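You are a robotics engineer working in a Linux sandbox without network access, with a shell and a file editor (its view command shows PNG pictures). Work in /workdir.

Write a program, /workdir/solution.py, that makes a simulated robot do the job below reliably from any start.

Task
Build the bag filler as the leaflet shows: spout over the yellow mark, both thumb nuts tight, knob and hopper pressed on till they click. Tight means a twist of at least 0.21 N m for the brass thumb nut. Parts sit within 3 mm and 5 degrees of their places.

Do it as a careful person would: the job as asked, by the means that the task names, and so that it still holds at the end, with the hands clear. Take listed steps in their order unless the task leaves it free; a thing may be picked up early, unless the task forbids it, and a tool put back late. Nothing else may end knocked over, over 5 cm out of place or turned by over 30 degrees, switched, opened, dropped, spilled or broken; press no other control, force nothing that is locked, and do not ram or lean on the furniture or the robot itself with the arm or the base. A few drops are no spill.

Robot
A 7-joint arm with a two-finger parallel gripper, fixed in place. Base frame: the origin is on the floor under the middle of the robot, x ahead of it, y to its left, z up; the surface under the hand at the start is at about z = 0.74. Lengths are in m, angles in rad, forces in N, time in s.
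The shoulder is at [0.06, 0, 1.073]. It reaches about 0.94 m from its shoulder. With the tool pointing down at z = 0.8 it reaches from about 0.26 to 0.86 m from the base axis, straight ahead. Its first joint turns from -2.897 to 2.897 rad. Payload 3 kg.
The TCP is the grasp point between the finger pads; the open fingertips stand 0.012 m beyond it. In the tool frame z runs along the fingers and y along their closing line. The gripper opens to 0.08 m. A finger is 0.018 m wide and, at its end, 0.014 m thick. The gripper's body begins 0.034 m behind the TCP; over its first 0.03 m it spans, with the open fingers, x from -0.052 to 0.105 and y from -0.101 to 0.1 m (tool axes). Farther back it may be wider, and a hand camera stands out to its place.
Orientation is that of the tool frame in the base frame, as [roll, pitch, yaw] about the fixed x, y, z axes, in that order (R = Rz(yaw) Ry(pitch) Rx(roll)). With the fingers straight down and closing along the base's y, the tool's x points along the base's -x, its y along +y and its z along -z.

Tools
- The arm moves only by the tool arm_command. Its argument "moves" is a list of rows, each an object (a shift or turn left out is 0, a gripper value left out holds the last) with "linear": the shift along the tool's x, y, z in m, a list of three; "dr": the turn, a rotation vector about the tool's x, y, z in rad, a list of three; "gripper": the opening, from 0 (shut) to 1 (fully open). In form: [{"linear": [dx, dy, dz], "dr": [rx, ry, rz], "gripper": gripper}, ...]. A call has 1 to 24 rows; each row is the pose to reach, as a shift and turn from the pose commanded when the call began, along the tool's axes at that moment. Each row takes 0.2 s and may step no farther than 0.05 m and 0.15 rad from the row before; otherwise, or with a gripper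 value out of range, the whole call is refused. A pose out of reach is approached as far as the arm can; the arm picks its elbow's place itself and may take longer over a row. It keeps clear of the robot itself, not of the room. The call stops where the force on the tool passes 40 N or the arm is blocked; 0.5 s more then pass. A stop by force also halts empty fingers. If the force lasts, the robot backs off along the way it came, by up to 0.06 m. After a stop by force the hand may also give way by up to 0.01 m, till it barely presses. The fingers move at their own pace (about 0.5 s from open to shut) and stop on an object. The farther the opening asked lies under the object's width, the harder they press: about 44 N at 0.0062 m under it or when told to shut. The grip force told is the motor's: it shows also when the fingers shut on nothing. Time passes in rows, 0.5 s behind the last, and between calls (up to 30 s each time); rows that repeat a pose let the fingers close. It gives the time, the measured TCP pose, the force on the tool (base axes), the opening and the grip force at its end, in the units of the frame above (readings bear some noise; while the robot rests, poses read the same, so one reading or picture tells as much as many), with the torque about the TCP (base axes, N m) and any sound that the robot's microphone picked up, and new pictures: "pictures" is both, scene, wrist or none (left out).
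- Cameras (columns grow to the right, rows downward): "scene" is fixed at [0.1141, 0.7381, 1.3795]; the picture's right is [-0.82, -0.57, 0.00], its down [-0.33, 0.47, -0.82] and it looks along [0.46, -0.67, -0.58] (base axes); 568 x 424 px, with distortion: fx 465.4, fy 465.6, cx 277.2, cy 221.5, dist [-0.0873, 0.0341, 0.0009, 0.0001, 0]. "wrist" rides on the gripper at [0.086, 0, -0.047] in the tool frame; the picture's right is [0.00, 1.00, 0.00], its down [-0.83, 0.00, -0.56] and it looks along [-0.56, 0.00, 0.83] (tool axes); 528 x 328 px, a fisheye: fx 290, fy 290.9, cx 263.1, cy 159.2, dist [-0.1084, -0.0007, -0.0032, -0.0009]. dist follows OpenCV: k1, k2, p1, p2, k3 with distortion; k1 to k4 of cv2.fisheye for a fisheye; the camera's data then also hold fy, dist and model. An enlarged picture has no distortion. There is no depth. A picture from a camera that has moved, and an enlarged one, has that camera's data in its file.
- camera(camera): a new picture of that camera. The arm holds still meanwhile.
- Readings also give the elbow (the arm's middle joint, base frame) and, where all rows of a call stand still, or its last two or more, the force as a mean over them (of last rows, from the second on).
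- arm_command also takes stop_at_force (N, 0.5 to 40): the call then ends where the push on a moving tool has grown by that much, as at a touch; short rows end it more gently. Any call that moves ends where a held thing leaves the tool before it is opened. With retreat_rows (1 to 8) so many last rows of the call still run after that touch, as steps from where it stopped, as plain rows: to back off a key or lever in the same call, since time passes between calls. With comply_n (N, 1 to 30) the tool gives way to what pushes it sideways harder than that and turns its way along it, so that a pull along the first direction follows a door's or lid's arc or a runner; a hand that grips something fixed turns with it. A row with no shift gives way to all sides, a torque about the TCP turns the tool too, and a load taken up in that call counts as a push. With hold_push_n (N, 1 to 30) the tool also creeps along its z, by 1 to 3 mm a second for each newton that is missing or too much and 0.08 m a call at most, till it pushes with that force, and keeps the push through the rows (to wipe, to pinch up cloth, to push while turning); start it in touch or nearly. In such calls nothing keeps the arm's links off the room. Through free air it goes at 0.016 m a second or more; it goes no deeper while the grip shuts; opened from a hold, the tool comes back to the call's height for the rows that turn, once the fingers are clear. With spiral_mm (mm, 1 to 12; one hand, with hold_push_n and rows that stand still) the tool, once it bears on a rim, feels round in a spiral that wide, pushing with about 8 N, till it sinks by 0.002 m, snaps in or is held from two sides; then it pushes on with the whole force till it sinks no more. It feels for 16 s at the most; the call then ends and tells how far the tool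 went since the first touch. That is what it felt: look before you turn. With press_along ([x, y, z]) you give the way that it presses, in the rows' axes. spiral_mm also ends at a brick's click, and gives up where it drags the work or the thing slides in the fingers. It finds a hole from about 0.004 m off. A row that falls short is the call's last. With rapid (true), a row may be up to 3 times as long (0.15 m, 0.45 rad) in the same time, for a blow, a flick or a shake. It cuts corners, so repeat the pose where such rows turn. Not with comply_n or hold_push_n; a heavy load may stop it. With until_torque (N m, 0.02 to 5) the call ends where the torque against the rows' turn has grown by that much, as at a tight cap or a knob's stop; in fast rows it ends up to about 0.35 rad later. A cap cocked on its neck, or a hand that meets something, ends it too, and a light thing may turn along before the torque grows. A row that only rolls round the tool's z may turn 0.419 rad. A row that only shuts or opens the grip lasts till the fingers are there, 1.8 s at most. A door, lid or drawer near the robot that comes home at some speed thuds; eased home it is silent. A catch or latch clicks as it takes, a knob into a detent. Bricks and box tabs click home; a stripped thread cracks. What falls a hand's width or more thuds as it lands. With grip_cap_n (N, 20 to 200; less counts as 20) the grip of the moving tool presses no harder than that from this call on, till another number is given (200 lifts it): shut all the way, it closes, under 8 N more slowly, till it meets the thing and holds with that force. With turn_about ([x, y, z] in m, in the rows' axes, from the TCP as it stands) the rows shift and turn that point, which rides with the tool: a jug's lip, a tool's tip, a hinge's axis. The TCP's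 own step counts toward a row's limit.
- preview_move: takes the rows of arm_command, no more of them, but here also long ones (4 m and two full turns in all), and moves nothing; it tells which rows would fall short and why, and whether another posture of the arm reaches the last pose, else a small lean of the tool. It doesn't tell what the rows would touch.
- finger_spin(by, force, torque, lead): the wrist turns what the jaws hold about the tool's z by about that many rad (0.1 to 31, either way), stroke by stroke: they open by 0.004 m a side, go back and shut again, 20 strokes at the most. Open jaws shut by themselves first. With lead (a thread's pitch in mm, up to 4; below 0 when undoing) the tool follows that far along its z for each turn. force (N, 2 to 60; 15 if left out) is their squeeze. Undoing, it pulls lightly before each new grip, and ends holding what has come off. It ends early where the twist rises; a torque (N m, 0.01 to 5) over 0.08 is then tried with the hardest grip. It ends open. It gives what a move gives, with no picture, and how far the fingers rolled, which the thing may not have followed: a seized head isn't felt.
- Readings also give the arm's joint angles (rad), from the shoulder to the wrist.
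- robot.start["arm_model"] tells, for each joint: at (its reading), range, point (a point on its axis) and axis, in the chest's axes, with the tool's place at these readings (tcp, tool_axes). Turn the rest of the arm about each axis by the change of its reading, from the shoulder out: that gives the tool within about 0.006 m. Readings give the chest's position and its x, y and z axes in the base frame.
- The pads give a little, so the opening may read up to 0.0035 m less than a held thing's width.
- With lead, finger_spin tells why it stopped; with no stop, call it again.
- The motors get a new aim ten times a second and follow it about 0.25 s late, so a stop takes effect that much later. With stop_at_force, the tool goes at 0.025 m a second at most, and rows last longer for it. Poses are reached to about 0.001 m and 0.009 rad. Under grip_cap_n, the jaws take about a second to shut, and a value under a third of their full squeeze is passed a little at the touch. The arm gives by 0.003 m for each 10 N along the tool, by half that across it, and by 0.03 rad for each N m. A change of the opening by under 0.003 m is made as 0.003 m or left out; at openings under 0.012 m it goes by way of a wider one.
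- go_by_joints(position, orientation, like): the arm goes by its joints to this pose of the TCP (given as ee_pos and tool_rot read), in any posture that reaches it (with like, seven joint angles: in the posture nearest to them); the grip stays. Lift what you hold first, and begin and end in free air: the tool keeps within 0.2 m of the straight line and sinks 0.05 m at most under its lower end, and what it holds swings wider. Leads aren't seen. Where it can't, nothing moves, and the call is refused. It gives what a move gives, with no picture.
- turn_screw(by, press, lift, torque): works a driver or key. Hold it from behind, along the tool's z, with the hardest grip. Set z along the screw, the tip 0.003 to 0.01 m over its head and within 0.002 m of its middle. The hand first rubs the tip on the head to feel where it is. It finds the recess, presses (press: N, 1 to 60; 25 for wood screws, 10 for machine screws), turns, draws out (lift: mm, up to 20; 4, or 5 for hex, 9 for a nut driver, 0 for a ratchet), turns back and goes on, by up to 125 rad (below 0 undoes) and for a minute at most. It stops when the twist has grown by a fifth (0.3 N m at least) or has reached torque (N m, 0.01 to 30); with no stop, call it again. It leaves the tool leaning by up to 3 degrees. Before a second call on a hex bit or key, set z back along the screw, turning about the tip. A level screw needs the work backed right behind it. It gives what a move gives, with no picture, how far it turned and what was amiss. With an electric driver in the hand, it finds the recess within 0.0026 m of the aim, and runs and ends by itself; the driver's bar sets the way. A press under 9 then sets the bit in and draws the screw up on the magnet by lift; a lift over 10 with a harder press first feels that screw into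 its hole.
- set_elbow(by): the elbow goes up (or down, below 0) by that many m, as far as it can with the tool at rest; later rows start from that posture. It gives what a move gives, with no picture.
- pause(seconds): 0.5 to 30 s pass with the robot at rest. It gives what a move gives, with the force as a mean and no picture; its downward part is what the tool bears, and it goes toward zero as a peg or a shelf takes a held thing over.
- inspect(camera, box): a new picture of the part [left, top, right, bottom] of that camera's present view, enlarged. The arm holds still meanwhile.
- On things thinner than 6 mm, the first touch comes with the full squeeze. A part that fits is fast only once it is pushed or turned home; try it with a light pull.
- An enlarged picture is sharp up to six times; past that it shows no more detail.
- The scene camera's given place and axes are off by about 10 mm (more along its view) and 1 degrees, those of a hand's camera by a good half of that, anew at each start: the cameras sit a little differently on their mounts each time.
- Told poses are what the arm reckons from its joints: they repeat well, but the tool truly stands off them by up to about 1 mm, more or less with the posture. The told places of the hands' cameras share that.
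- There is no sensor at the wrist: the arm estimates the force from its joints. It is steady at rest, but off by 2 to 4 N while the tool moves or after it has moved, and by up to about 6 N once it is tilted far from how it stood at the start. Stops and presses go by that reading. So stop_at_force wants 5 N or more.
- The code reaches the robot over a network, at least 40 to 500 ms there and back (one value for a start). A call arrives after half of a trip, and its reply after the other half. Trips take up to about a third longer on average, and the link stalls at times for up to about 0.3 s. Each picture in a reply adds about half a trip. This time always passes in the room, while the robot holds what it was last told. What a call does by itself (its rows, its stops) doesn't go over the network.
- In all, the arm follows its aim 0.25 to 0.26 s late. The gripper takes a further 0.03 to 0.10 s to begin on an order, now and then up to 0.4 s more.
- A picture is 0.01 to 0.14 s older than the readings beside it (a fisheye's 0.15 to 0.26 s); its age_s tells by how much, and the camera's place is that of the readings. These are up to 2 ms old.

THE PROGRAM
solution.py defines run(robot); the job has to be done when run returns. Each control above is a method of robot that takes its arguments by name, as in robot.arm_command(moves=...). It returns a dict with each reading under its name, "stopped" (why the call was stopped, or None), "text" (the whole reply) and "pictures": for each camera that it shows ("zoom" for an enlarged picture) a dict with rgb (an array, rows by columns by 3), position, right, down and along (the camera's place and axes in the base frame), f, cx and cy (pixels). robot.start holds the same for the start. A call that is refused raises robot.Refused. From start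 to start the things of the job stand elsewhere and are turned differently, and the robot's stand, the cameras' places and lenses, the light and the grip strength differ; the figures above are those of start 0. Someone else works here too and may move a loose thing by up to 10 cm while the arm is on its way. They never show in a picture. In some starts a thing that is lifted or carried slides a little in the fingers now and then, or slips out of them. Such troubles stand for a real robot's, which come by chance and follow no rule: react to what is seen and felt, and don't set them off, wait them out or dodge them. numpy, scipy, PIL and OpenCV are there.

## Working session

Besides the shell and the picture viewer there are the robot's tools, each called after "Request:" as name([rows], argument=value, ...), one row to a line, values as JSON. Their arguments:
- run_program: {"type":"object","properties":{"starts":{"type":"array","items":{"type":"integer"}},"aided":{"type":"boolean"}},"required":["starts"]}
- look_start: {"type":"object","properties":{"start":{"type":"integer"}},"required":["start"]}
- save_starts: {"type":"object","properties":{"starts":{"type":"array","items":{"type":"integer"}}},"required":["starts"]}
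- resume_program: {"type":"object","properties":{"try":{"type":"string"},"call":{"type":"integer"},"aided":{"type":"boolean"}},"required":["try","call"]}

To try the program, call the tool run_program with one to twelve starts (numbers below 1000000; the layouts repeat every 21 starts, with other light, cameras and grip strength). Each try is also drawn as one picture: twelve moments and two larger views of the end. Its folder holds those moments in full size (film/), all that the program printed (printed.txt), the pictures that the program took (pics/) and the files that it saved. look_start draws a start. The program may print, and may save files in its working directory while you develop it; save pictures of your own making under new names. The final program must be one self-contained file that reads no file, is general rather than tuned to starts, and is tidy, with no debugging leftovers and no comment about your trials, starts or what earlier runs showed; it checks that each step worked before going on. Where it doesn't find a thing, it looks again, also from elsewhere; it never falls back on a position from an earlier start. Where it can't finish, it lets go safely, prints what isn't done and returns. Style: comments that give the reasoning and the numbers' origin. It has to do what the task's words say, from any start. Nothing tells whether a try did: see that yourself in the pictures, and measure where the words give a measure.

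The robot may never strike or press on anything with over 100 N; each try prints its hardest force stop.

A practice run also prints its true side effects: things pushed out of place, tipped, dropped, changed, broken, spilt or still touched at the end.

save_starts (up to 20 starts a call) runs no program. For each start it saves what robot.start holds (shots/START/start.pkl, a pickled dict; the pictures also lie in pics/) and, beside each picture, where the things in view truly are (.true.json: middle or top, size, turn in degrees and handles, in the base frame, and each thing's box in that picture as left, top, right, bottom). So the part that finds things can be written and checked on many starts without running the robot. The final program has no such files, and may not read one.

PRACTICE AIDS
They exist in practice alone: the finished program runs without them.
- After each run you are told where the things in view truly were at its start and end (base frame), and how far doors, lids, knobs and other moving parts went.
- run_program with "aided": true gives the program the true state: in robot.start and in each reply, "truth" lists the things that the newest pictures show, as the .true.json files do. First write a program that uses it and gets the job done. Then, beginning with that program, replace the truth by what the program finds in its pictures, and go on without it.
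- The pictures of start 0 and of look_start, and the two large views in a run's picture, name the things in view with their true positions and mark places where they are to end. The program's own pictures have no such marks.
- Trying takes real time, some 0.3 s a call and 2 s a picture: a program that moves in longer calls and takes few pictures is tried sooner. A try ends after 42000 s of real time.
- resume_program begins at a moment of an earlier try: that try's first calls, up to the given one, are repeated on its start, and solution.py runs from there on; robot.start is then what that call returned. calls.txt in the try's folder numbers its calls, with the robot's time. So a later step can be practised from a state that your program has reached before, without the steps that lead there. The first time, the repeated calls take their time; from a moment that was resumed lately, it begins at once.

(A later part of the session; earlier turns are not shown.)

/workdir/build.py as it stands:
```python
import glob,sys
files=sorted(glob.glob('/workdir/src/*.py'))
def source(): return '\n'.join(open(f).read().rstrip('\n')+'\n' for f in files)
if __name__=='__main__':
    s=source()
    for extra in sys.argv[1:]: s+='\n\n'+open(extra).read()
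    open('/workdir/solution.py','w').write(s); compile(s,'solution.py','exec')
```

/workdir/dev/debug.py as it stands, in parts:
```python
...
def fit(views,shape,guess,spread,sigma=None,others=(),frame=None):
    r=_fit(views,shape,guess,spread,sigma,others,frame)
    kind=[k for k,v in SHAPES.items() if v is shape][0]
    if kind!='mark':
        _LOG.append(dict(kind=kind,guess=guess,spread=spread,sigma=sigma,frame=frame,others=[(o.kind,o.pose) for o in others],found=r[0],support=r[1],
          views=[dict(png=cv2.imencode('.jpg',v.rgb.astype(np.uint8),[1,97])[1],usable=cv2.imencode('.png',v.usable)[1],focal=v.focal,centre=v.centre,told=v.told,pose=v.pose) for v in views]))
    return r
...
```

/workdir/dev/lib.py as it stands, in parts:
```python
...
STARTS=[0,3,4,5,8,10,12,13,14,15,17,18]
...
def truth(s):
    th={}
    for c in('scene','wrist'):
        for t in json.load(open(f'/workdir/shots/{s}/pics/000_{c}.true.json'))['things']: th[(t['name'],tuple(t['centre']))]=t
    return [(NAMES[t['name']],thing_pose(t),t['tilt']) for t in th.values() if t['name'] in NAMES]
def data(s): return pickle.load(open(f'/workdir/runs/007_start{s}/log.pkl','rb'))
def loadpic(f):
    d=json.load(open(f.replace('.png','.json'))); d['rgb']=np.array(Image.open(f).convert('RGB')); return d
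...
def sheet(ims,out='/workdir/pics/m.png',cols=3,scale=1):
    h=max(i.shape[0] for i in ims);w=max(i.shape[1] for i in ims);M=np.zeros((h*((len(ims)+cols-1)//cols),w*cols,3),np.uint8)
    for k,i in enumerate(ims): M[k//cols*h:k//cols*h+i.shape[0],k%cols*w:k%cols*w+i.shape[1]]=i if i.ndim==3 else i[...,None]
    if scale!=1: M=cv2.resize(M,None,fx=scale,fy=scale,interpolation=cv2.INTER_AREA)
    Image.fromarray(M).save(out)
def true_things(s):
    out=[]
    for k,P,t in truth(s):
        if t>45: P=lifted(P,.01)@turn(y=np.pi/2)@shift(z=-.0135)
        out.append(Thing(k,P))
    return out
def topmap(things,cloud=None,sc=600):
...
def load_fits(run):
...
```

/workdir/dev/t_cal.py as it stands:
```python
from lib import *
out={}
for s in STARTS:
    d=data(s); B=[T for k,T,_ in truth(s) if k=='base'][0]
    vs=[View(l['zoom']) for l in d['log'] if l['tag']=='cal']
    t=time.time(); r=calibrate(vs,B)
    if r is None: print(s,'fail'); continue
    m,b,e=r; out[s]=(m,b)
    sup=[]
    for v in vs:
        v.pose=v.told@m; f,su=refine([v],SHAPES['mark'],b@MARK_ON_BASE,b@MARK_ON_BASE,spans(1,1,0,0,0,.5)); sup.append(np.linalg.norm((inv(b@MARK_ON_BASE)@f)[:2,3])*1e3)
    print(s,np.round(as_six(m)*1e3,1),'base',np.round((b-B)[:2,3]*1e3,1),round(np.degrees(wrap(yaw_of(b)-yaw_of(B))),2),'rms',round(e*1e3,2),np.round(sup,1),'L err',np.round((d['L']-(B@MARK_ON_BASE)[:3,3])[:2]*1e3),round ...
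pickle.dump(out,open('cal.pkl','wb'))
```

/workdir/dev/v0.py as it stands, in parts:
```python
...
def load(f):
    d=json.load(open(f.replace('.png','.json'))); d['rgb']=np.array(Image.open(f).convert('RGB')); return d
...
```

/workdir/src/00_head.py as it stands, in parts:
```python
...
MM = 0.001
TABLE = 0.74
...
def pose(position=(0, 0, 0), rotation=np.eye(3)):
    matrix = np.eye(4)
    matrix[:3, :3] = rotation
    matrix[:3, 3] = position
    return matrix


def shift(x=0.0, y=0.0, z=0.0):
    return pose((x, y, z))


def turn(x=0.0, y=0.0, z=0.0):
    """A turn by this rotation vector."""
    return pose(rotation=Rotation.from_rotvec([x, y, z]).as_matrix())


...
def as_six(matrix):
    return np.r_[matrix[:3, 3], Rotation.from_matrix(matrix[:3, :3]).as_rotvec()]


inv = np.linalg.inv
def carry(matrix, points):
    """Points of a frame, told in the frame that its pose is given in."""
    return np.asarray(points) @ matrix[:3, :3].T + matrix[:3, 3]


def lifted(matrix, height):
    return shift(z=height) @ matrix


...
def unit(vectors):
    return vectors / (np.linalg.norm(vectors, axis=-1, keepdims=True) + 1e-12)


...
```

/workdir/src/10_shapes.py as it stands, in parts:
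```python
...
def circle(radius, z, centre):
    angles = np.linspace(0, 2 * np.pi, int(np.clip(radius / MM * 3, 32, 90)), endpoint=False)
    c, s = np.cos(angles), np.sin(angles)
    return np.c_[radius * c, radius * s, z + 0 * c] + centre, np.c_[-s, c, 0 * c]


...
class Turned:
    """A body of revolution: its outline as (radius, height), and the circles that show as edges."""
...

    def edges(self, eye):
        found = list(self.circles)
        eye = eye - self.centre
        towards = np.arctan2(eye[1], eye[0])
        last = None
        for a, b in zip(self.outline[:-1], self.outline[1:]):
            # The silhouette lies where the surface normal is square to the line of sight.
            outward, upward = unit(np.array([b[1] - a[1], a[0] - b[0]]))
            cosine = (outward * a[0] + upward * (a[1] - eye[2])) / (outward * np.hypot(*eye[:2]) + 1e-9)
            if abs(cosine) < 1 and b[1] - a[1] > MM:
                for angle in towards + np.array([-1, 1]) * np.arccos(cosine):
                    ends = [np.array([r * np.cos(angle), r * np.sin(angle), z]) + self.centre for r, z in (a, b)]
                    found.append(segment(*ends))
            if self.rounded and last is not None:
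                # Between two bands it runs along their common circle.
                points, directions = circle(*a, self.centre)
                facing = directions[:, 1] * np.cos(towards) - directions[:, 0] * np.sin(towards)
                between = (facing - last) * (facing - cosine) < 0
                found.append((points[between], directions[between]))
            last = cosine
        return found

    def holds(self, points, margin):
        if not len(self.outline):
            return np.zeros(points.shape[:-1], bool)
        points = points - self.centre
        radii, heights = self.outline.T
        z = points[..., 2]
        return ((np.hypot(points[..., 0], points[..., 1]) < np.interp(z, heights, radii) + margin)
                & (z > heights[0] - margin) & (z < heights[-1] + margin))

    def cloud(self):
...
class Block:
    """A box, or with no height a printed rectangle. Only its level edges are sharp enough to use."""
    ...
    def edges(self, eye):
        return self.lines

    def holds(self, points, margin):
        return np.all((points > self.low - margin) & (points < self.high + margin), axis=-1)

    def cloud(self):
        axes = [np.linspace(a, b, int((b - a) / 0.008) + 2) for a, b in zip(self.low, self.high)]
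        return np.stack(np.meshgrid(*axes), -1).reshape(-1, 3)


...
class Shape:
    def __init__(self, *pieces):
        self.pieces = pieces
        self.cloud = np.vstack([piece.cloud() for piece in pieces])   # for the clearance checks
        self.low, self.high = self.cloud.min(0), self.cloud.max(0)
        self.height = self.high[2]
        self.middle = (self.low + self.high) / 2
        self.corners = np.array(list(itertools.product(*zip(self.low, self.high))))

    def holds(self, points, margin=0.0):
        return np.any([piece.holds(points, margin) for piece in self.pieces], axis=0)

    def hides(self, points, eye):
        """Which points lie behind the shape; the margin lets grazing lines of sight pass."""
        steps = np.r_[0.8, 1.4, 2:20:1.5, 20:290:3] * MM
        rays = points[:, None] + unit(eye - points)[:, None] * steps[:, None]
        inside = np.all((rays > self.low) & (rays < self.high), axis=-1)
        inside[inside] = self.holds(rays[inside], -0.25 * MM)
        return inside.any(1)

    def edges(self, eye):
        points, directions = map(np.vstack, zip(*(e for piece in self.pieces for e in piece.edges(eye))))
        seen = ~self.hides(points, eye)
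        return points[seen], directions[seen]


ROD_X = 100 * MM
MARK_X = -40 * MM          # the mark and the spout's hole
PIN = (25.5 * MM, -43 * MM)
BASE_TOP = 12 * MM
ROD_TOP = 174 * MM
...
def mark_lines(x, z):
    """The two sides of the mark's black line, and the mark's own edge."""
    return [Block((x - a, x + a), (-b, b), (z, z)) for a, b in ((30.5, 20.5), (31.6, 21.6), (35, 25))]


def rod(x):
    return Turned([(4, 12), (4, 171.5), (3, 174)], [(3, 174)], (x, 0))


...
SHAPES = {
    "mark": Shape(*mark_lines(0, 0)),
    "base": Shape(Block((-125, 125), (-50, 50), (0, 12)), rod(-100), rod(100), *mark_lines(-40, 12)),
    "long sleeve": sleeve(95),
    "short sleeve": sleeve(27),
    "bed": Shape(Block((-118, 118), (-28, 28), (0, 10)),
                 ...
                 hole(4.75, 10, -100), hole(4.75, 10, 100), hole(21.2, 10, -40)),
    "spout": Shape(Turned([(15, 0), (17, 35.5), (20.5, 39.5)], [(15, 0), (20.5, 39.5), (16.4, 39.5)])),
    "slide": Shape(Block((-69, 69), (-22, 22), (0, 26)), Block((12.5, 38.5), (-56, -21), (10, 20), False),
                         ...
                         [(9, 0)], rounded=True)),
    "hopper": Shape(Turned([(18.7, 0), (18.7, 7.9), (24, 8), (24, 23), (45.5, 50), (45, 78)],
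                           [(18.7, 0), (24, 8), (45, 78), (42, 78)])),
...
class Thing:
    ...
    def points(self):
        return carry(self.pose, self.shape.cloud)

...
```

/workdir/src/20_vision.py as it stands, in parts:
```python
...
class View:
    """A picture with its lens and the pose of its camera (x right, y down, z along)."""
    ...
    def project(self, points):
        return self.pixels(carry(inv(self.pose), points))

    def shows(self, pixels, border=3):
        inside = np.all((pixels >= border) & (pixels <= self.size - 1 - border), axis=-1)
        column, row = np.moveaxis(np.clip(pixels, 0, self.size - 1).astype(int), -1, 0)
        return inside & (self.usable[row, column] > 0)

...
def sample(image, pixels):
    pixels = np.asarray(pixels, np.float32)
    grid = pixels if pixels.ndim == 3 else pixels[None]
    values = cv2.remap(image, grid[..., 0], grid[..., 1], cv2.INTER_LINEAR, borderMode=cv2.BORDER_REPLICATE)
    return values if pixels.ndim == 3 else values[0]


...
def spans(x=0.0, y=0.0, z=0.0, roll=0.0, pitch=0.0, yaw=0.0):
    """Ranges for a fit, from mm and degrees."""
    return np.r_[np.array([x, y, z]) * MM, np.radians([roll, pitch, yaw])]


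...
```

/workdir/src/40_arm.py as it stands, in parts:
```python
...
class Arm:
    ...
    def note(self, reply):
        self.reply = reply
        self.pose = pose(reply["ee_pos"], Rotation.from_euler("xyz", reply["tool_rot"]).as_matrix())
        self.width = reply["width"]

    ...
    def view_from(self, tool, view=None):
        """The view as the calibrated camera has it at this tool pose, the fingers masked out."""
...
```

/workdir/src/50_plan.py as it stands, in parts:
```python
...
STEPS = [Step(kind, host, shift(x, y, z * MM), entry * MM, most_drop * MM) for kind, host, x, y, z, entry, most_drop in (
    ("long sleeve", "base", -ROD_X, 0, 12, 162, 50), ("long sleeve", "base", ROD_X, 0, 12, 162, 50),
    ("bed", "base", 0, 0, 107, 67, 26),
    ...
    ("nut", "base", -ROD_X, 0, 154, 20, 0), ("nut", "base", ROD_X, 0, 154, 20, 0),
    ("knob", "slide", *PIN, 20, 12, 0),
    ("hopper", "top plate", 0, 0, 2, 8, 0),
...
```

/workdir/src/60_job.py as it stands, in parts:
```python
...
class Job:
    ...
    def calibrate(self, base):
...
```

View /workdir/pics/m.png

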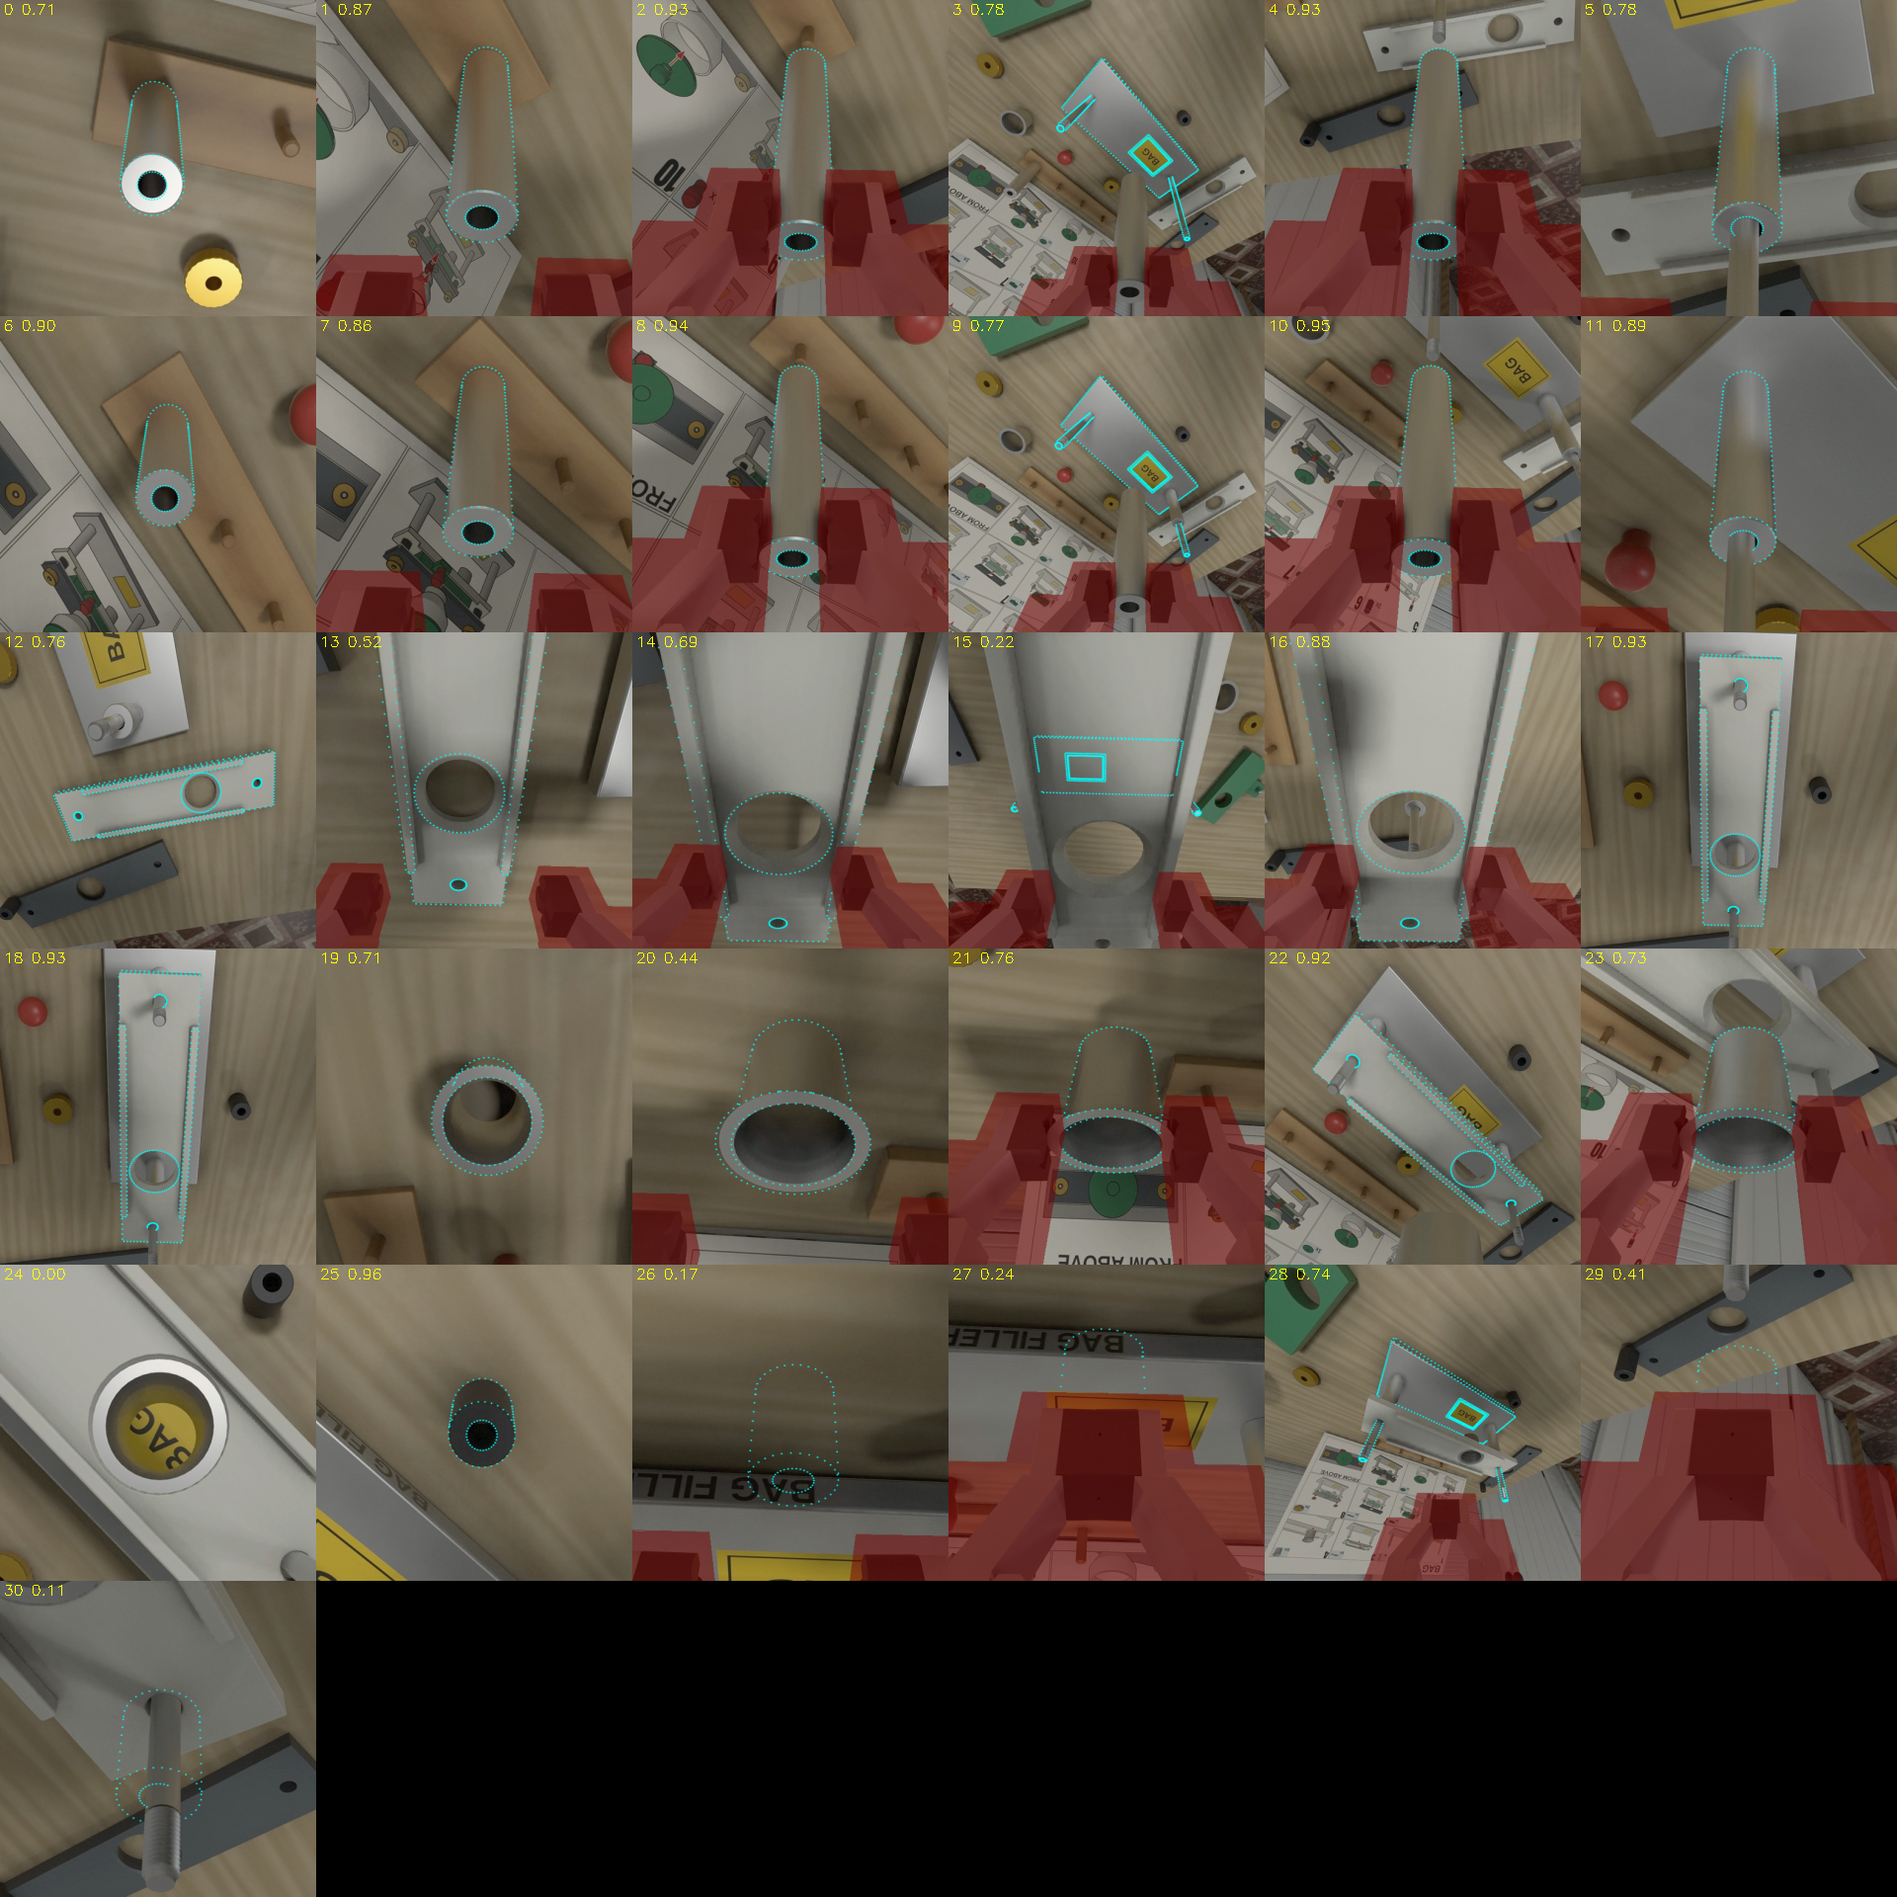

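```bash
cd /workdir && grep down runs/009_start0/printed.txt | sed 's/stopped in row \([0-9]*\):[^[]*/S\1 /' | cut -c1-70; tail -3 runs/009_start0/calls.txt; ls -l --time-style=full-iso runs/009_start0/pics/*zoom.png | awk '{print substr($7,1,8),$9}' | sed 's/runs.*pics.//' | awk 'NR%8==1' | tr '\n' ' '; cd dev; cat > t_cal4.py <<'E'
from lib import *
B=[T for k,T,_ in truth(0) if k=='base'][0]
vs=[View(loadpic(f)) for f in sorted(glob.glob('../runs/009_start0/pics/*zoom.png'))[:9]]
L=load_fits('009_start0'); m0=inv(L[0]['views'][0].told)@L[0]['views'][0].pose
for dz in (0,.002,.003):
    m,b,e=calibrate(vs,lifted(B,dz)); print(dz,np.round(as_six(m)*1e3,1),round(e*1e3,3))
    for i in (0,1,2,6,7,8,12,13,14,19,20,21,25):
        f=L[i]; v=f['views'][0]; v.pose=v.told@m; held=i in(2,8,14,21)
        fr=f['frame']; g,su=fit([v],SHAPES[f['kind']],f['guess'],spans(4,4,4,0,4,1) if held else spans(4,4,4,0,0,2*(f['kind']=='bed')),frame=fr)
        print('  ',i,np.round(as_six(inv(fr)@g@inv(f['guess'])@fr)[:3]*1e3,1),round(su,2),end='' if i not in(8,21) else '\n')
    print()
E
python3 t_cal4.py
```

```text
   down S7 [  0.4  -0.3 162.1] [0.6, 0.4, 0.9] stopped in row 7: the f
   down None [-0.8 -0.8 38. ] [-4.2, -0.7, 1.4] 
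   down S8 [ 0.3 -1.2 66.1] [-0.4, -2.5, -1.1] stopped in row 8: the f
   down None [-0.1 -0.2 19.8] [0.5, 0.0, 1.1] 
   down S4 [-0.5 -0.7 43.2] [0.9, 0.7, 0.8] stopped in row 4: the forc
152 249.8 s arm_command
153 249.9 s inspect
154 252.8 s arm_command
00:00:00 002_zoom.png 00:00:00 022_zoom.png 00:00:00 057_zoom.png 00:00:00 095_zoom.png 00:00:00 127_zoom.png 00:00:00 166_zoom.png 0 [  1.2   0.2  -3.2   3.5  13.3 -21. ] 0.131
   0 [-1.  -0.5 -3.2] 0.85   1 [ 0.2  0.1 -2.1] 0.86   2 [-3.7 -0.3  2.3] 0.92   6 [ 0.  -0.4 -2.1] 0.97   7 [ 0.7  0.7 -2.2] 0.9   8 [-3.2 -0.6  2.7] 0.94
   12 [-0.1 -0.8 -2.2] 0.8   13 [-0.2  1.2 -1.9] 0.91   14 [-1.8  0.4  1.7] 0.82   19 [-0.3 -0.2 -2.3] 0.88   20 [ 0.3  0.4 -2.3] 0.89   21 [-1.3  0.2  1.2] 0.77
   25 [-0.2 -0.5 -2.3] 0.98
0.002 [  1.2   1.3  -4.7   3.8  13.3 -21.1] 0.119
   0 [-1.  -0.5 -1.3] 0.83   1 [ 0.3  0.1 -0.2] 0.86   2 [-3.8 -0.3  0.4] 0.9   6 [ 0.  -0.3 -0.2] 0.97   7 [ 0.7  0.8 -0.3] 0.9   8 [-3.3 -0.6  0.8] 0.93
   12 [-0.1 -0.8 -0.4] 0.81   13 [-0.5  1.2 -0.1] 0.91   14 [-2.6  0.4 -0. ] 0.77   19 [-0.3 -0.1 -0.5] 0.88   20 [ 0.3  0.4 -0.4] 0.89   21 [-1.4  0.2 -0.7] 0.77
   25 [-0.1 -0.5 -0.5] 0.98
0.003 [  1.2   1.9  -5.5   3.9  13.3 -21.1] 0.124
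   0 [-1.  -0.5 -0.4] 0.83   1 [0.3 0.2 0.8] 0.86   2 [-3.8 -0.2 -0.5] 0.9   6 [ 0.1 -0.3  0.7] 0.97   7 [0.7 0.8 0.6] 0.9   8 [-3.4 -0.6 -0.1] 0.94
   12 [-0.1 -0.7  0.6] 0.81   13 [-0.6  1.2  0.9] 0.91   14 [-1.9  0.4 -1.2] 0.82   19 [-0.3 -0.   0.5] 0.88   20 [0.2 0.4 0.5] 0.89   21 [-1.4  0.2 -1.6] 0.78
   25 [-0.1 -0.4  0.5] 0.98
```

```bash
cd /workdir && python3 - <<'E'
p='src/10_shapes.py'; s=open(p).read()
s=s.replace("BASE_TOP = 12 * MM","BASE_TOP = 14 * MM")
s=s.replace("Turned([(4, 12), (4, 171.5)","Turned([(4, 14), (4, 171.5)")
s=s.replace("Block((-125, 125), (-50, 50), (0, 12)), rod(-100), rod(100), *mark_lines(-40, 12)","Block((-125, 125), (-50, 50), (2, 14)), rod(-100), rod(100), *mark_lines(-40, 14)")
a=s.index("    def hides(self"); b=s.index("    def edges(self, eye):\n        points, directions = map")
s=s[:a]+'''    def hides(self, points, eye):
        """Which points lie behind the shape; the margin lets grazing lines of sight pass."""
        hidden = np.zeros(len(points), bool)
        rays = unit(eye - points) + 1e-12
        for piece, low, high in self.solids:
            bounds = (np.array([low, high])[:, None] - points) / rays
            enter, leave = np.maximum(bounds.min(0).max(1), 0.7 * MM), bounds.max(0).min(1)
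            near = (enter < leave) & ~hidden
            steps = enter[near, None] + (leave - enter)[near, None] * np.linspace(0, 1, 24) ** 1.5
            hidden[near] = piece.holds(points[near, None] + rays[near, None] * steps[..., None], -0.25 * MM).any(1)
        return hidden

'''+s[b:]
s=s.replace('''        self.cloud = np.vstack([piece.cloud() for piece in pieces])   # for the clearance checks
''','''        clouds = [piece.cloud() for piece in pieces]
        self.solids = [(piece, cloud.min(0), cloud.max(0)) for piece, cloud in zip(pieces, clouds) if len(cloud)]
        self.cloud = np.vstack(clouds)   # for the clearance checks
''')
s=s.replace('''        return np.any([piece.holds(points, margin) for piece in self.pieces], axis=0)''','''        return np.any([piece.holds(points, margin) for piece, _, _ in self.solids], axis=0)''')
s=s.replace('''        if not len(self.outline):
            return np.zeros(points.shape[:-1], bool)
''','')
s=s.replace("(45.5, 50), (45, 78)]","(45.5, 50), (45, 78)]")
s=s.replace("Turned([(15, 0), (17, 35.5), (20.5, 39.5)], [(15, 0), (20.5, 39.5), (16.4, 39.5)])","Turned([(15, 0), (17, 35.5), (20.5, 39.5)], [(15, 0), (20.4, 39.5), (16.4, 39.5)])")
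open(p,'w').write(s)
p='src/50_plan.py'; s=open(p).read()
a=s.index('    ("long sleeve", "base", -ROD_X'); b=s.index('    ("knob", "slide"')
s=s[:a]+'''    ("long sleeve", "base", -ROD_X, 0, 14, 160, 50), ("long sleeve", "base", ROD_X, 0, 14, 160, 50),
    ("bed", "base", 0, 0, 109, 65, 26),
    ("spout", "bed", MARK_X, 0, -30, 40, 26),
    ("short sleeve", "base", -ROD_X, 0, 119, 55, 20), ("short sleeve", "base", ROD_X, 0, 119, 55, 20),
    ("slide", "bed", 0, 0, 10, 6, 3),
    ("top plate", "base", 0, 0, 146, 28, 0),
    ("nut", "base", -ROD_X, 0, 156, 18, 0), ("nut", "base", ROD_X, 0, 156, 18, 0),
'''+s[b:]
open(p,'w').write(s)
E
cd dev && python3 t_cal.py | cut -c1-75 | head -3; cat >> lib.py <<'E'
class _A(Arm):
    def __init__(s,st,m):
        s.note(st); s.lens=View(st['pictures']['wrist']); s.told_mount=inv(s.pose)@s.lens.told; s.mount_error=m
def survey_views(s):
    m,b=pickle.load(open('/workdir/dev/cal.pkl','rb'))[s]; a=_A(pickle.load(open(f'/workdir/shots/{s}/start.pkl','rb')),m); vs=[]
    for l in data(s)['log']:
        if l['tag']=='cal': continue
        v=View(l['zoom']); v.pose=v.told@m; vs.append(a.view_from(None,v))
    return vs,b
E
cat > t_col.py <<'E'
from lib import *
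F={'long sleeve':[(7.3,0,95),(-7.3,0,95),(0,7.3,95),(0,-7.3,95)],'short sleeve':[(7,0,27),(-7,0,27),(0,7,27),(0,-7,27)],'bed':[(0,0,10),(60,0,10),(-80,0,10)],'top plate':[(50,0,10),(-50,0,10)],'spout':[(18.4,0,39.5),(-18.4,0,39.5),(0,18.4,39.5),(0,-18.4,39.5)],'slide':[(30,0,26),(-55,0,26)],'nut':[(9,0,16),(-9,0,16),(0,9,16)],'knob':[(0,0,30),(6,0,28),(-6,0,28)],'hopper':[(30,0,35),(-30,0,35),(0,30,35),(0,-30,35)],'lid':[(30,0,10),(-30,0,10),(0,30,10)],'base':[(50,0,14),(50,30,14),(50,-30,14)]}
R={};ims=[]
for s in STARTS:
    vs,b=survey_views(s); tab=np.median(np.vstack([v.rgb[::8,::8].reshape(-1,3) for v in vs[:8]]),0); print(s,tab,end=';')
    ims.append(vs[4].rgb.astype(np.uint8))
    for t in true_things(s):
        if t.pose[2,2]<.9: continue
        c=[]
        for v in vs:
            u=v.project(carry(t.pose,np.array(F[t.kind])*MM)); c+=list(sample(v.rgb,u)[v.shows(u)])
        if not c: print('none',t.kind); continue
        l=np.log((np.median(c,0)+4)/(tab+4)); R.setdefault(t.kind,[]).append([l[0]-l[1],l[2]-l[1],l[1],len(c)/len(F[t.kind])])
print()
for k,v in R.items(): print(k,np.round(np.min(v,0),2),np.round(np.median(v,0),2),np.round(np.max(v,0),2))
sheet(ims,cols=6,scale=.5)
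E
python3 t_col.py
```

```text
0 [98. 90. 70.];3 [114. 108.  83.];4 [105. 101.  80.];5 [114. 106.  83.];8 [118. 103.  77.];10 [119. 106.  81.];12 [122. 116.  95.];none long sleeve
13 [112.  98.  71.];14 [102.  98.  81.];15 [94. 88. 67.];17 [126. 121.  98.];18 [99. 93. 73.];
base [-0.12  0.19  0.06  6.67] [-0.11  0.22  0.16  8.  ] [-0.06  0.23  0.23  8.67]
long sleeve [-0.13  0.16 -0.05  2.  ] [-0.1   0.2   0.2   3.25] [-0.06  0.22  0.3   5.  ]
short sleeve [-0.12 -0.08 -1.06  2.25] [-0.07  0.16 -0.88  6.  ] [ 0.04  0.24 -0.8   8.  ]
bed [-0.11  0.15  0.48  5.  ] [-0.09  0.19  0.51  6.33] [-0.07  0.21  0.6   7.33]
spout [-0.11  0.07 -0.2   3.5 ] [-0.08  0.14  0.03  6.  ] [-0.03  0.18  0.14  6.75]
slide [-0.88 -0.18 -0.14  6.  ] [-0.79 -0.13 -0.04  7.5 ] [-0.72 -0.08  0.08  8.  ]
top plate [-0.17  0.25 -0.52  4.  ] [-0.15  0.28 -0.43  4.5 ] [-0.12  0.32 -0.33  7.  ]
lid [-0.9  -0.16 -0.17  6.  ] [-0.81 -0.13 -0.07  6.67] [-0.71 -0.09  0.09  8.33]
nut [ 0.12 -0.91 -0.33  2.  ] [ 0.15 -0.83 -0.22  6.  ] [ 0.19 -0.76 -0.    8.  ]
knob [ 0.88  0.06 -0.94  5.  ] [ 0.98  0.1  -0.84  6.  ] [ 1.06  0.14 -0.66  9.33]
hopper [-0.08  0.12  0.01  3.  ] [-0.06  0.16  0.08  4.5 ] [-0.04  0.18  0.22  6.75]Traceback (most recent call last):
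  File "/workdir/dev/t_cal.py", line 11, in <module>
    v.pose=v.told@m; f,su=refine([v],SHAPES['mark'],b@MARK_ON_BASE,b@MARK_ON_BASE,spans(1,1,0,0,0,.5)); sup.append(np.linalg.norm((inv(b@MARK_ON_BASE)@f)[:2,3])*1e3)
                          ~~~~~~^^^^^^^^^^^^^^^^^^^^^^^^^^^^^^^^^^^^^^^^^^^^^^^^^^^^^^^^^^^^^^^^^^^^^^
TypeError: refine() missing 2 required positional arguments: 'others' and 'frame'
```

View /workdir/pics/m.png

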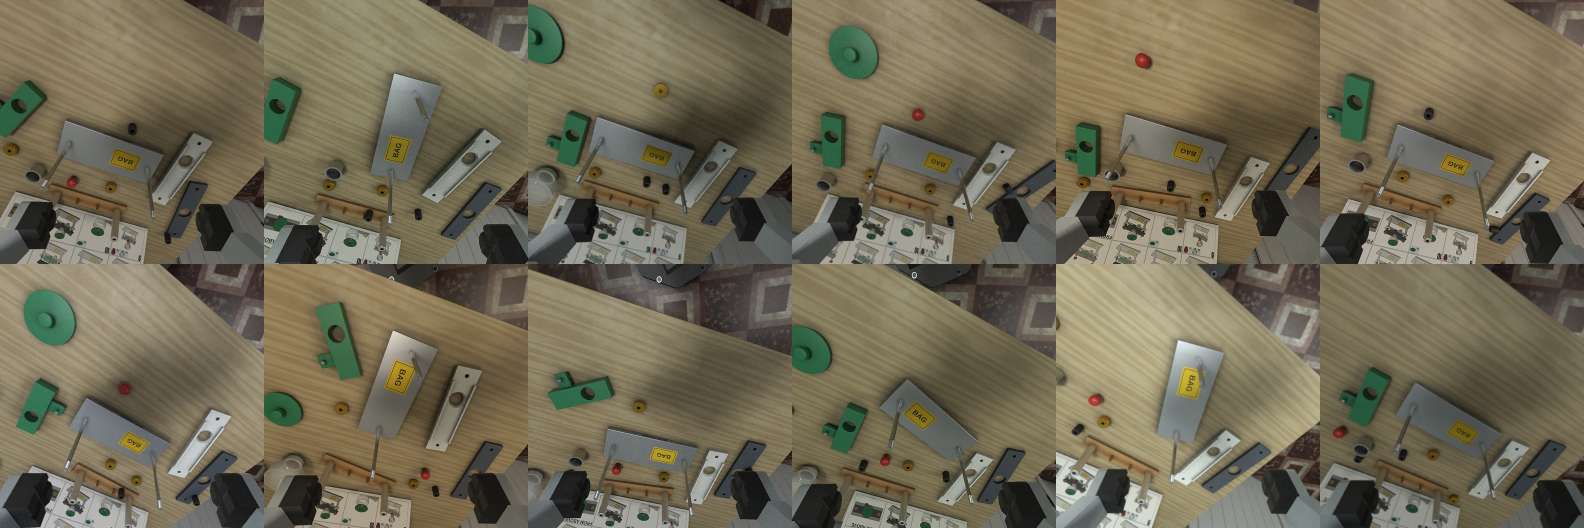

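```bash
cd /workdir && cat > src/30_survey.py <<'E'

# ---------------------------------------------------------------------------------------------
# The survey: finding things in a set of pictures from above
# ---------------------------------------------------------------------------------------------

# Colours as logarithms of red/green, blue/green and green, less those of the table's wood, which
# takes out the light's tint and strength; then how far each may stray.
GREY, GREEN = ((-0.1, 0.2, 0.15), (0.1, 0.09, 0.35)), ((-0.8, -0.13, -0.1), (0.25, 0.2, 0.5))
YELLOW = ((0.1, -0.85, 0), (0.15, 0.3, 0.6))

# A part's colour, the height (mm) of its most telling level cut, and the bore in that cut.
Look = namedtuple("Look", "colour spread cut bore")
LOOKS = {
    "mark": Look(*YELLOW, 0, 0),
    "base": Look(*GREY, 13.5, 0),
    "long sleeve": Look(*GREY, 94.5, 4.5),
    "short sleeve": Look((-0.08, 0.16, -0.95), (0.2, 0.22, 0.3), 26.5, 0),
    "bed": Look((-0.09, 0.19, 0.5), (0.1, 0.1, 0.25), 9.5, 0),
    "spout": Look(*GREY, 39.4, 16),
    "slide": Look(*GREEN, 19, 0),
    "top plate": Look((-0.15, 0.28, -0.45), (0.1, 0.11, 0.25), 9.5, 0),
    "nut": Look(*YELLOW, 15.5, 4),
    "knob": Look((0.95, 0.1, -0.8), (0.3, 0.25, 0.5), 21, 0),
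    "hopper": Look((-0.07, 0.16, 0.1), (0.1, 0.08, 0.3), 77.5, 0),
    "lid": Look(*GREEN, 9.5, 0),
}
PLATES = ("bed", "top plate", "slide")


def log_colour(rgb):
    red, green, blue = np.moveaxis(np.log(rgb + 4), -1, 0)
    return np.stack([red - green, blue - green, green], -1)


def wood_colour(views):
    """The median of all wood-like pixels: yellowish, unlike floor, walls and parts."""
    colours = np.vstack([log_colour(view.rgb[::6, ::6]).reshape(-1, 3) for view in views])
    return np.median(colours[(np.abs(colours[:, 0] - 0.09) < 0.13) & (np.abs(colours[:, 1] + 0.3) < 0.17)], axis=0)


def likeness(view, kind, wood):
    """For each pixel, how much it looks like the part, from 0 to 1."""
    look = LOOKS[kind]
    off = (log_colour(cv2.GaussianBlur(view.rgb, (0, 0), 1)) - wood - look.colour) / look.spread
    return np.exp(-0.5 * (off ** 2).sum(-1)).astype(np.float32)


def doubled(gx, gy):
    """Gradients with their angles doubled, so that an edge counts the same from both sides."""
    return np.dstack([gx * gx - gy * gy, 2 * gx * gy])


class Survey:
    """Lays the views over each other on level planes: only what lies in a plane coincides there."""

    CELL = 2 * MM

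    def __init__(self, views):
        self.views = views
        self.wood = wood_colour(views)
        reach = np.vstack([self.footprint(view, TABLE) for view in views])
        self.origin = reach.min(0)
        self.size = (np.ptp(reach, axis=0) / self.CELL).astype(int)

    @staticmethod
    def footprint(view, z):
        """The view's corners on a plane, cut off where the sight gets too flat to be of use."""
        corners = (np.array([[0, 0], [1, 0], [1, 1], [0, 1]]) * view.size - view.centre) / view.focal
        rays = np.c_[corners, np.ones(4)] @ view.pose[:3, :3].T
        return view.pose[:2, 3] + rays[:, :2] * (view.pose[2, 3] - z) / np.maximum(-rays[:, 2:], 0.55)

    def layers(self, images, z):
        """For each view: a window of the grid, its image laid on the plane there, and where it sees."""
        for view, image in zip(self.views, images):
            cells = (self.footprint(view, z) - self.origin) / self.CELL
            low, high = (np.clip(c, 0, self.size).astype(int) for c in (cells.min(0), cells.max(0)))
            if np.all(high > low):
                corner = self.origin + low * self.CELL
                plane = np.array([[self.CELL, 0, corner[0]], [0, self.CELL, corner[1]], [0, 0, z], [0, 0, 1]])
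                lens = np.array([[view.focal[0], 0, view.centre[0]], [0, view.focal[1], view.centre[1]], [0, 0, 1]])
                laid, seen = (cv2.warpPerspective(source, lens @ (inv(view.pose) @ plane)[:3], tuple(high - low),
                                                  flags=cv2.WARP_INVERSE_MAP | mode, borderMode=border)
                              for source, mode, border in ((image, cv2.INTER_LINEAR, cv2.BORDER_REPLICATE),
                                                           (view.usable, cv2.INTER_NEAREST, cv2.BORDER_CONSTANT)))
                yield np.s_[low[1]:high[1], low[0]:high[0]], laid, seen.astype(np.float32)

    def evidence(self, images, z):
        """The mean likeness on a plane, and the mean direction of its edges."""
        total = np.zeros((*self.size[::-1], 4), np.float32)
        for window, laid, seen in self.layers(images, z):
            edges = sum(doubled(*(cv2.Sobel(laid[..., k], cv2.CV_32F, *axis) / 8 for axis in ((1, 0), (0, 1))))
                        for k in (1, 2))
            edges /= np.hypot(edges[..., :1], edges[..., 1:]) + 0.03 ** 2
            total[window] += np.dstack([laid[..., 0], edges, np.ones_like(seen)]) * seen[..., None]
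        return np.moveaxis(total[..., :3] / (total[..., 3:] + 0.2), -1, 0)

    def candidates(self, kind, rests, count):
        """The likeliest poses of a part that rests in one of these ways, each with its score."""
        shape, look = SHAPES[kind], LOOKS[kind]
        images = [np.dstack([likeness(view, kind, self.wood), cv2.GaussianBlur(log_colour(view.rgb), (0, 0), 1)[..., 1:]])
                  for view in self.views]
        half = int(np.linalg.norm(shape.high - shape.low) / 2 / self.CELL) + 8
        grid = np.dstack(np.meshgrid(*[np.arange(-half, half + 1) * self.CELL] * 2))
        best, which = np.full(self.size[::-1], -1, np.float32), np.zeros(self.size[::-1], int)
        placed = []
        for rest in rests:
            upright = rest[2, 2] > 0.9
            z = carry(rest, [0, 0, look.cut * MM] if upright else shape.middle)[2]
            colour, *edges = self.evidence(images, z)
            is_round = abs(rest[2, 2]) > 0.9 and kind not in PLATES + ("mark", "base")
            for yaw in [0] if is_round else np.radians(np.arange(0, 360, 6 if upright else 15)):
                place = turn(z=yaw) @ rest
                local = carry(inv(place), np.dstack([grid, np.full(grid.shape[:2], z)]))
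                inside = shape.holds(local, 0.2 * MM)
                grown = ndimage.distance_transform_edt(~inside)
                around = (grown > 1.2) & (grown < 4)
                inside &= np.hypot(local[..., 0], local[..., 1]) >= look.bore * MM * upright
                score = cv2.filter2D(colour, -1, inside / inside.sum() - 0.6 * around / around.sum())
                if is_round:
                    rim = doubled(*np.gradient(ndimage.gaussian_filter(inside * 1.0, 0.7))[::-1])
                    rim /= np.hypot(rim[..., 0], rim[..., 1]).sum()
                    score = 0.6 * (score + sum(cv2.filter2D(edges[k], -1, rim[..., k]) for k in (0, 1)))
                which[score > best] = len(placed)
                best = np.maximum(best, score)
                placed.append(place)
        found = []
        for _ in range(count):
            row, column = np.unravel_index(np.argmax(best), best.shape)
            found.append((shift(*self.origin + np.array([column, row]) * self.CELL) @ placed[which[row, column]],
                          float(best[row, column])))
            cv2.circle(best, (int(column), int(row)), 8, -1, -1)
        return found

    def best_views(self, point, count):
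        """The views that look down on the point most steeply."""
        views = [view for view in self.views if view.shows(view.project(point), 12)]
        return sorted(views, key=lambda view: unit(point - view.pose[:3, 3])[2])[:count]

    def surfaces(self):
        """Points on all that has edges or print, found where the views agree best along each sight."""
        images = []
        for view in self.views:
            light = log_colour(view.rgb)
            light = light[..., 2] - 0.5 * light[..., 1]
            images.append(cv2.GaussianBlur(light, (0, 0), 1.5) - cv2.GaussianBlur(light, (0, 0), 5))
        heights = TABLE + np.arange(-8, 280, 4) * MM
        sights, best, depth = [], [], []
        for view in self.views:
            pixels = np.dstack(np.meshgrid(*(np.arange(2, n, 4) for n in view.size)))
            rays = np.dstack([(pixels - view.centre) / view.focal, np.ones(pixels.shape[:2])]) @ view.pose[:3, :3].T
            sights.append(rays / np.minimum(rays[..., 2:], -0.01))
            best.append(np.where(view.shows(pixels), 0.0, np.inf))
            depth.append(np.zeros(pixels.shape[:2]))
        for z in heights:
            sums, squares, count = np.zeros((3, *self.size[::-1]), np.float32)
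            for window, laid, seen in self.layers(images, z):
                sums[window] += laid * seen
                squares[window] += laid * laid * seen
                count[window] += seen
            # The mean correlation of all pairs of views; the 0.006 is about the pictures' grain.
            shared, whole = (cv2.blur(a, (5, 5)) for a in (sums * sums - squares, (count - 1) * (squares + count * 0.006 ** 2)))
            agreement = shared / (whole + 1e-9) * (1 - 0.5 / np.maximum(count, 1))
            for view, sight, top, found in zip(self.views, sights, best, depth):
                cells = (view.pose[:2, 3] + sight[..., :2] * (z - view.pose[2, 3]) - self.origin) / self.CELL
                value = sample(agreement, cells)
                found[value > top] = z
                np.maximum(top, value, out=top)
        clouds = [(view.pose[:3, 3] + sight * (found - view.pose[2, 3])[..., None])[(top > 0.6) & (found > 0)]
                  for view, sight, top, found in zip(self.views, sights, best, depth)]
        points = np.vstack(clouds)
        witnesses = sum(np.isfinite(cKDTree(cloud).query(points, distance_upper_bound=4 * MM)[0]) for cloud in clouds if len(cloud))
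        return points, witnesses
E
sed -i '/^PLATES = /d' src/50_plan.py
cd dev && sed -i "s/f,su=refine(\[v\],SHAPES\['mark'\],b@MARK_ON_BASE,b@MARK_ON_BASE,/f,su=fit([v],SHAPES['mark'],b@MARK_ON_BASE,/" t_cal.py && python3 t_cal.py | cut -c1-80 | head -12 >/dev/null; cat > t_surv.py <<'E'
from lib import *
ims=[]
for s in map(int,sys.argv[1:]):
    vs,b=survey_views(s); t0=time.time(); S=Survey(vs); P,w=S.surfaces(); print(s,S.size,len(P),np.bincount(w),round(time.time()-t0,1))
    ims+=[topmap(true_things(s),P[w>=k],700) for k in (2,3)]
sheet(ims,cols=2)
E
python3 t_surv.py 0 4
```

```text
0 [ 686 1131] 141729 [    0  7555 11980 11757 17138 11551 19196 14081 35532  6502  6437] 7.2
4 [ 688 1159] 129018 [    0  7970 11364 11064 15353 10440 17888 11597 30810  5513  7019] 7.6
```

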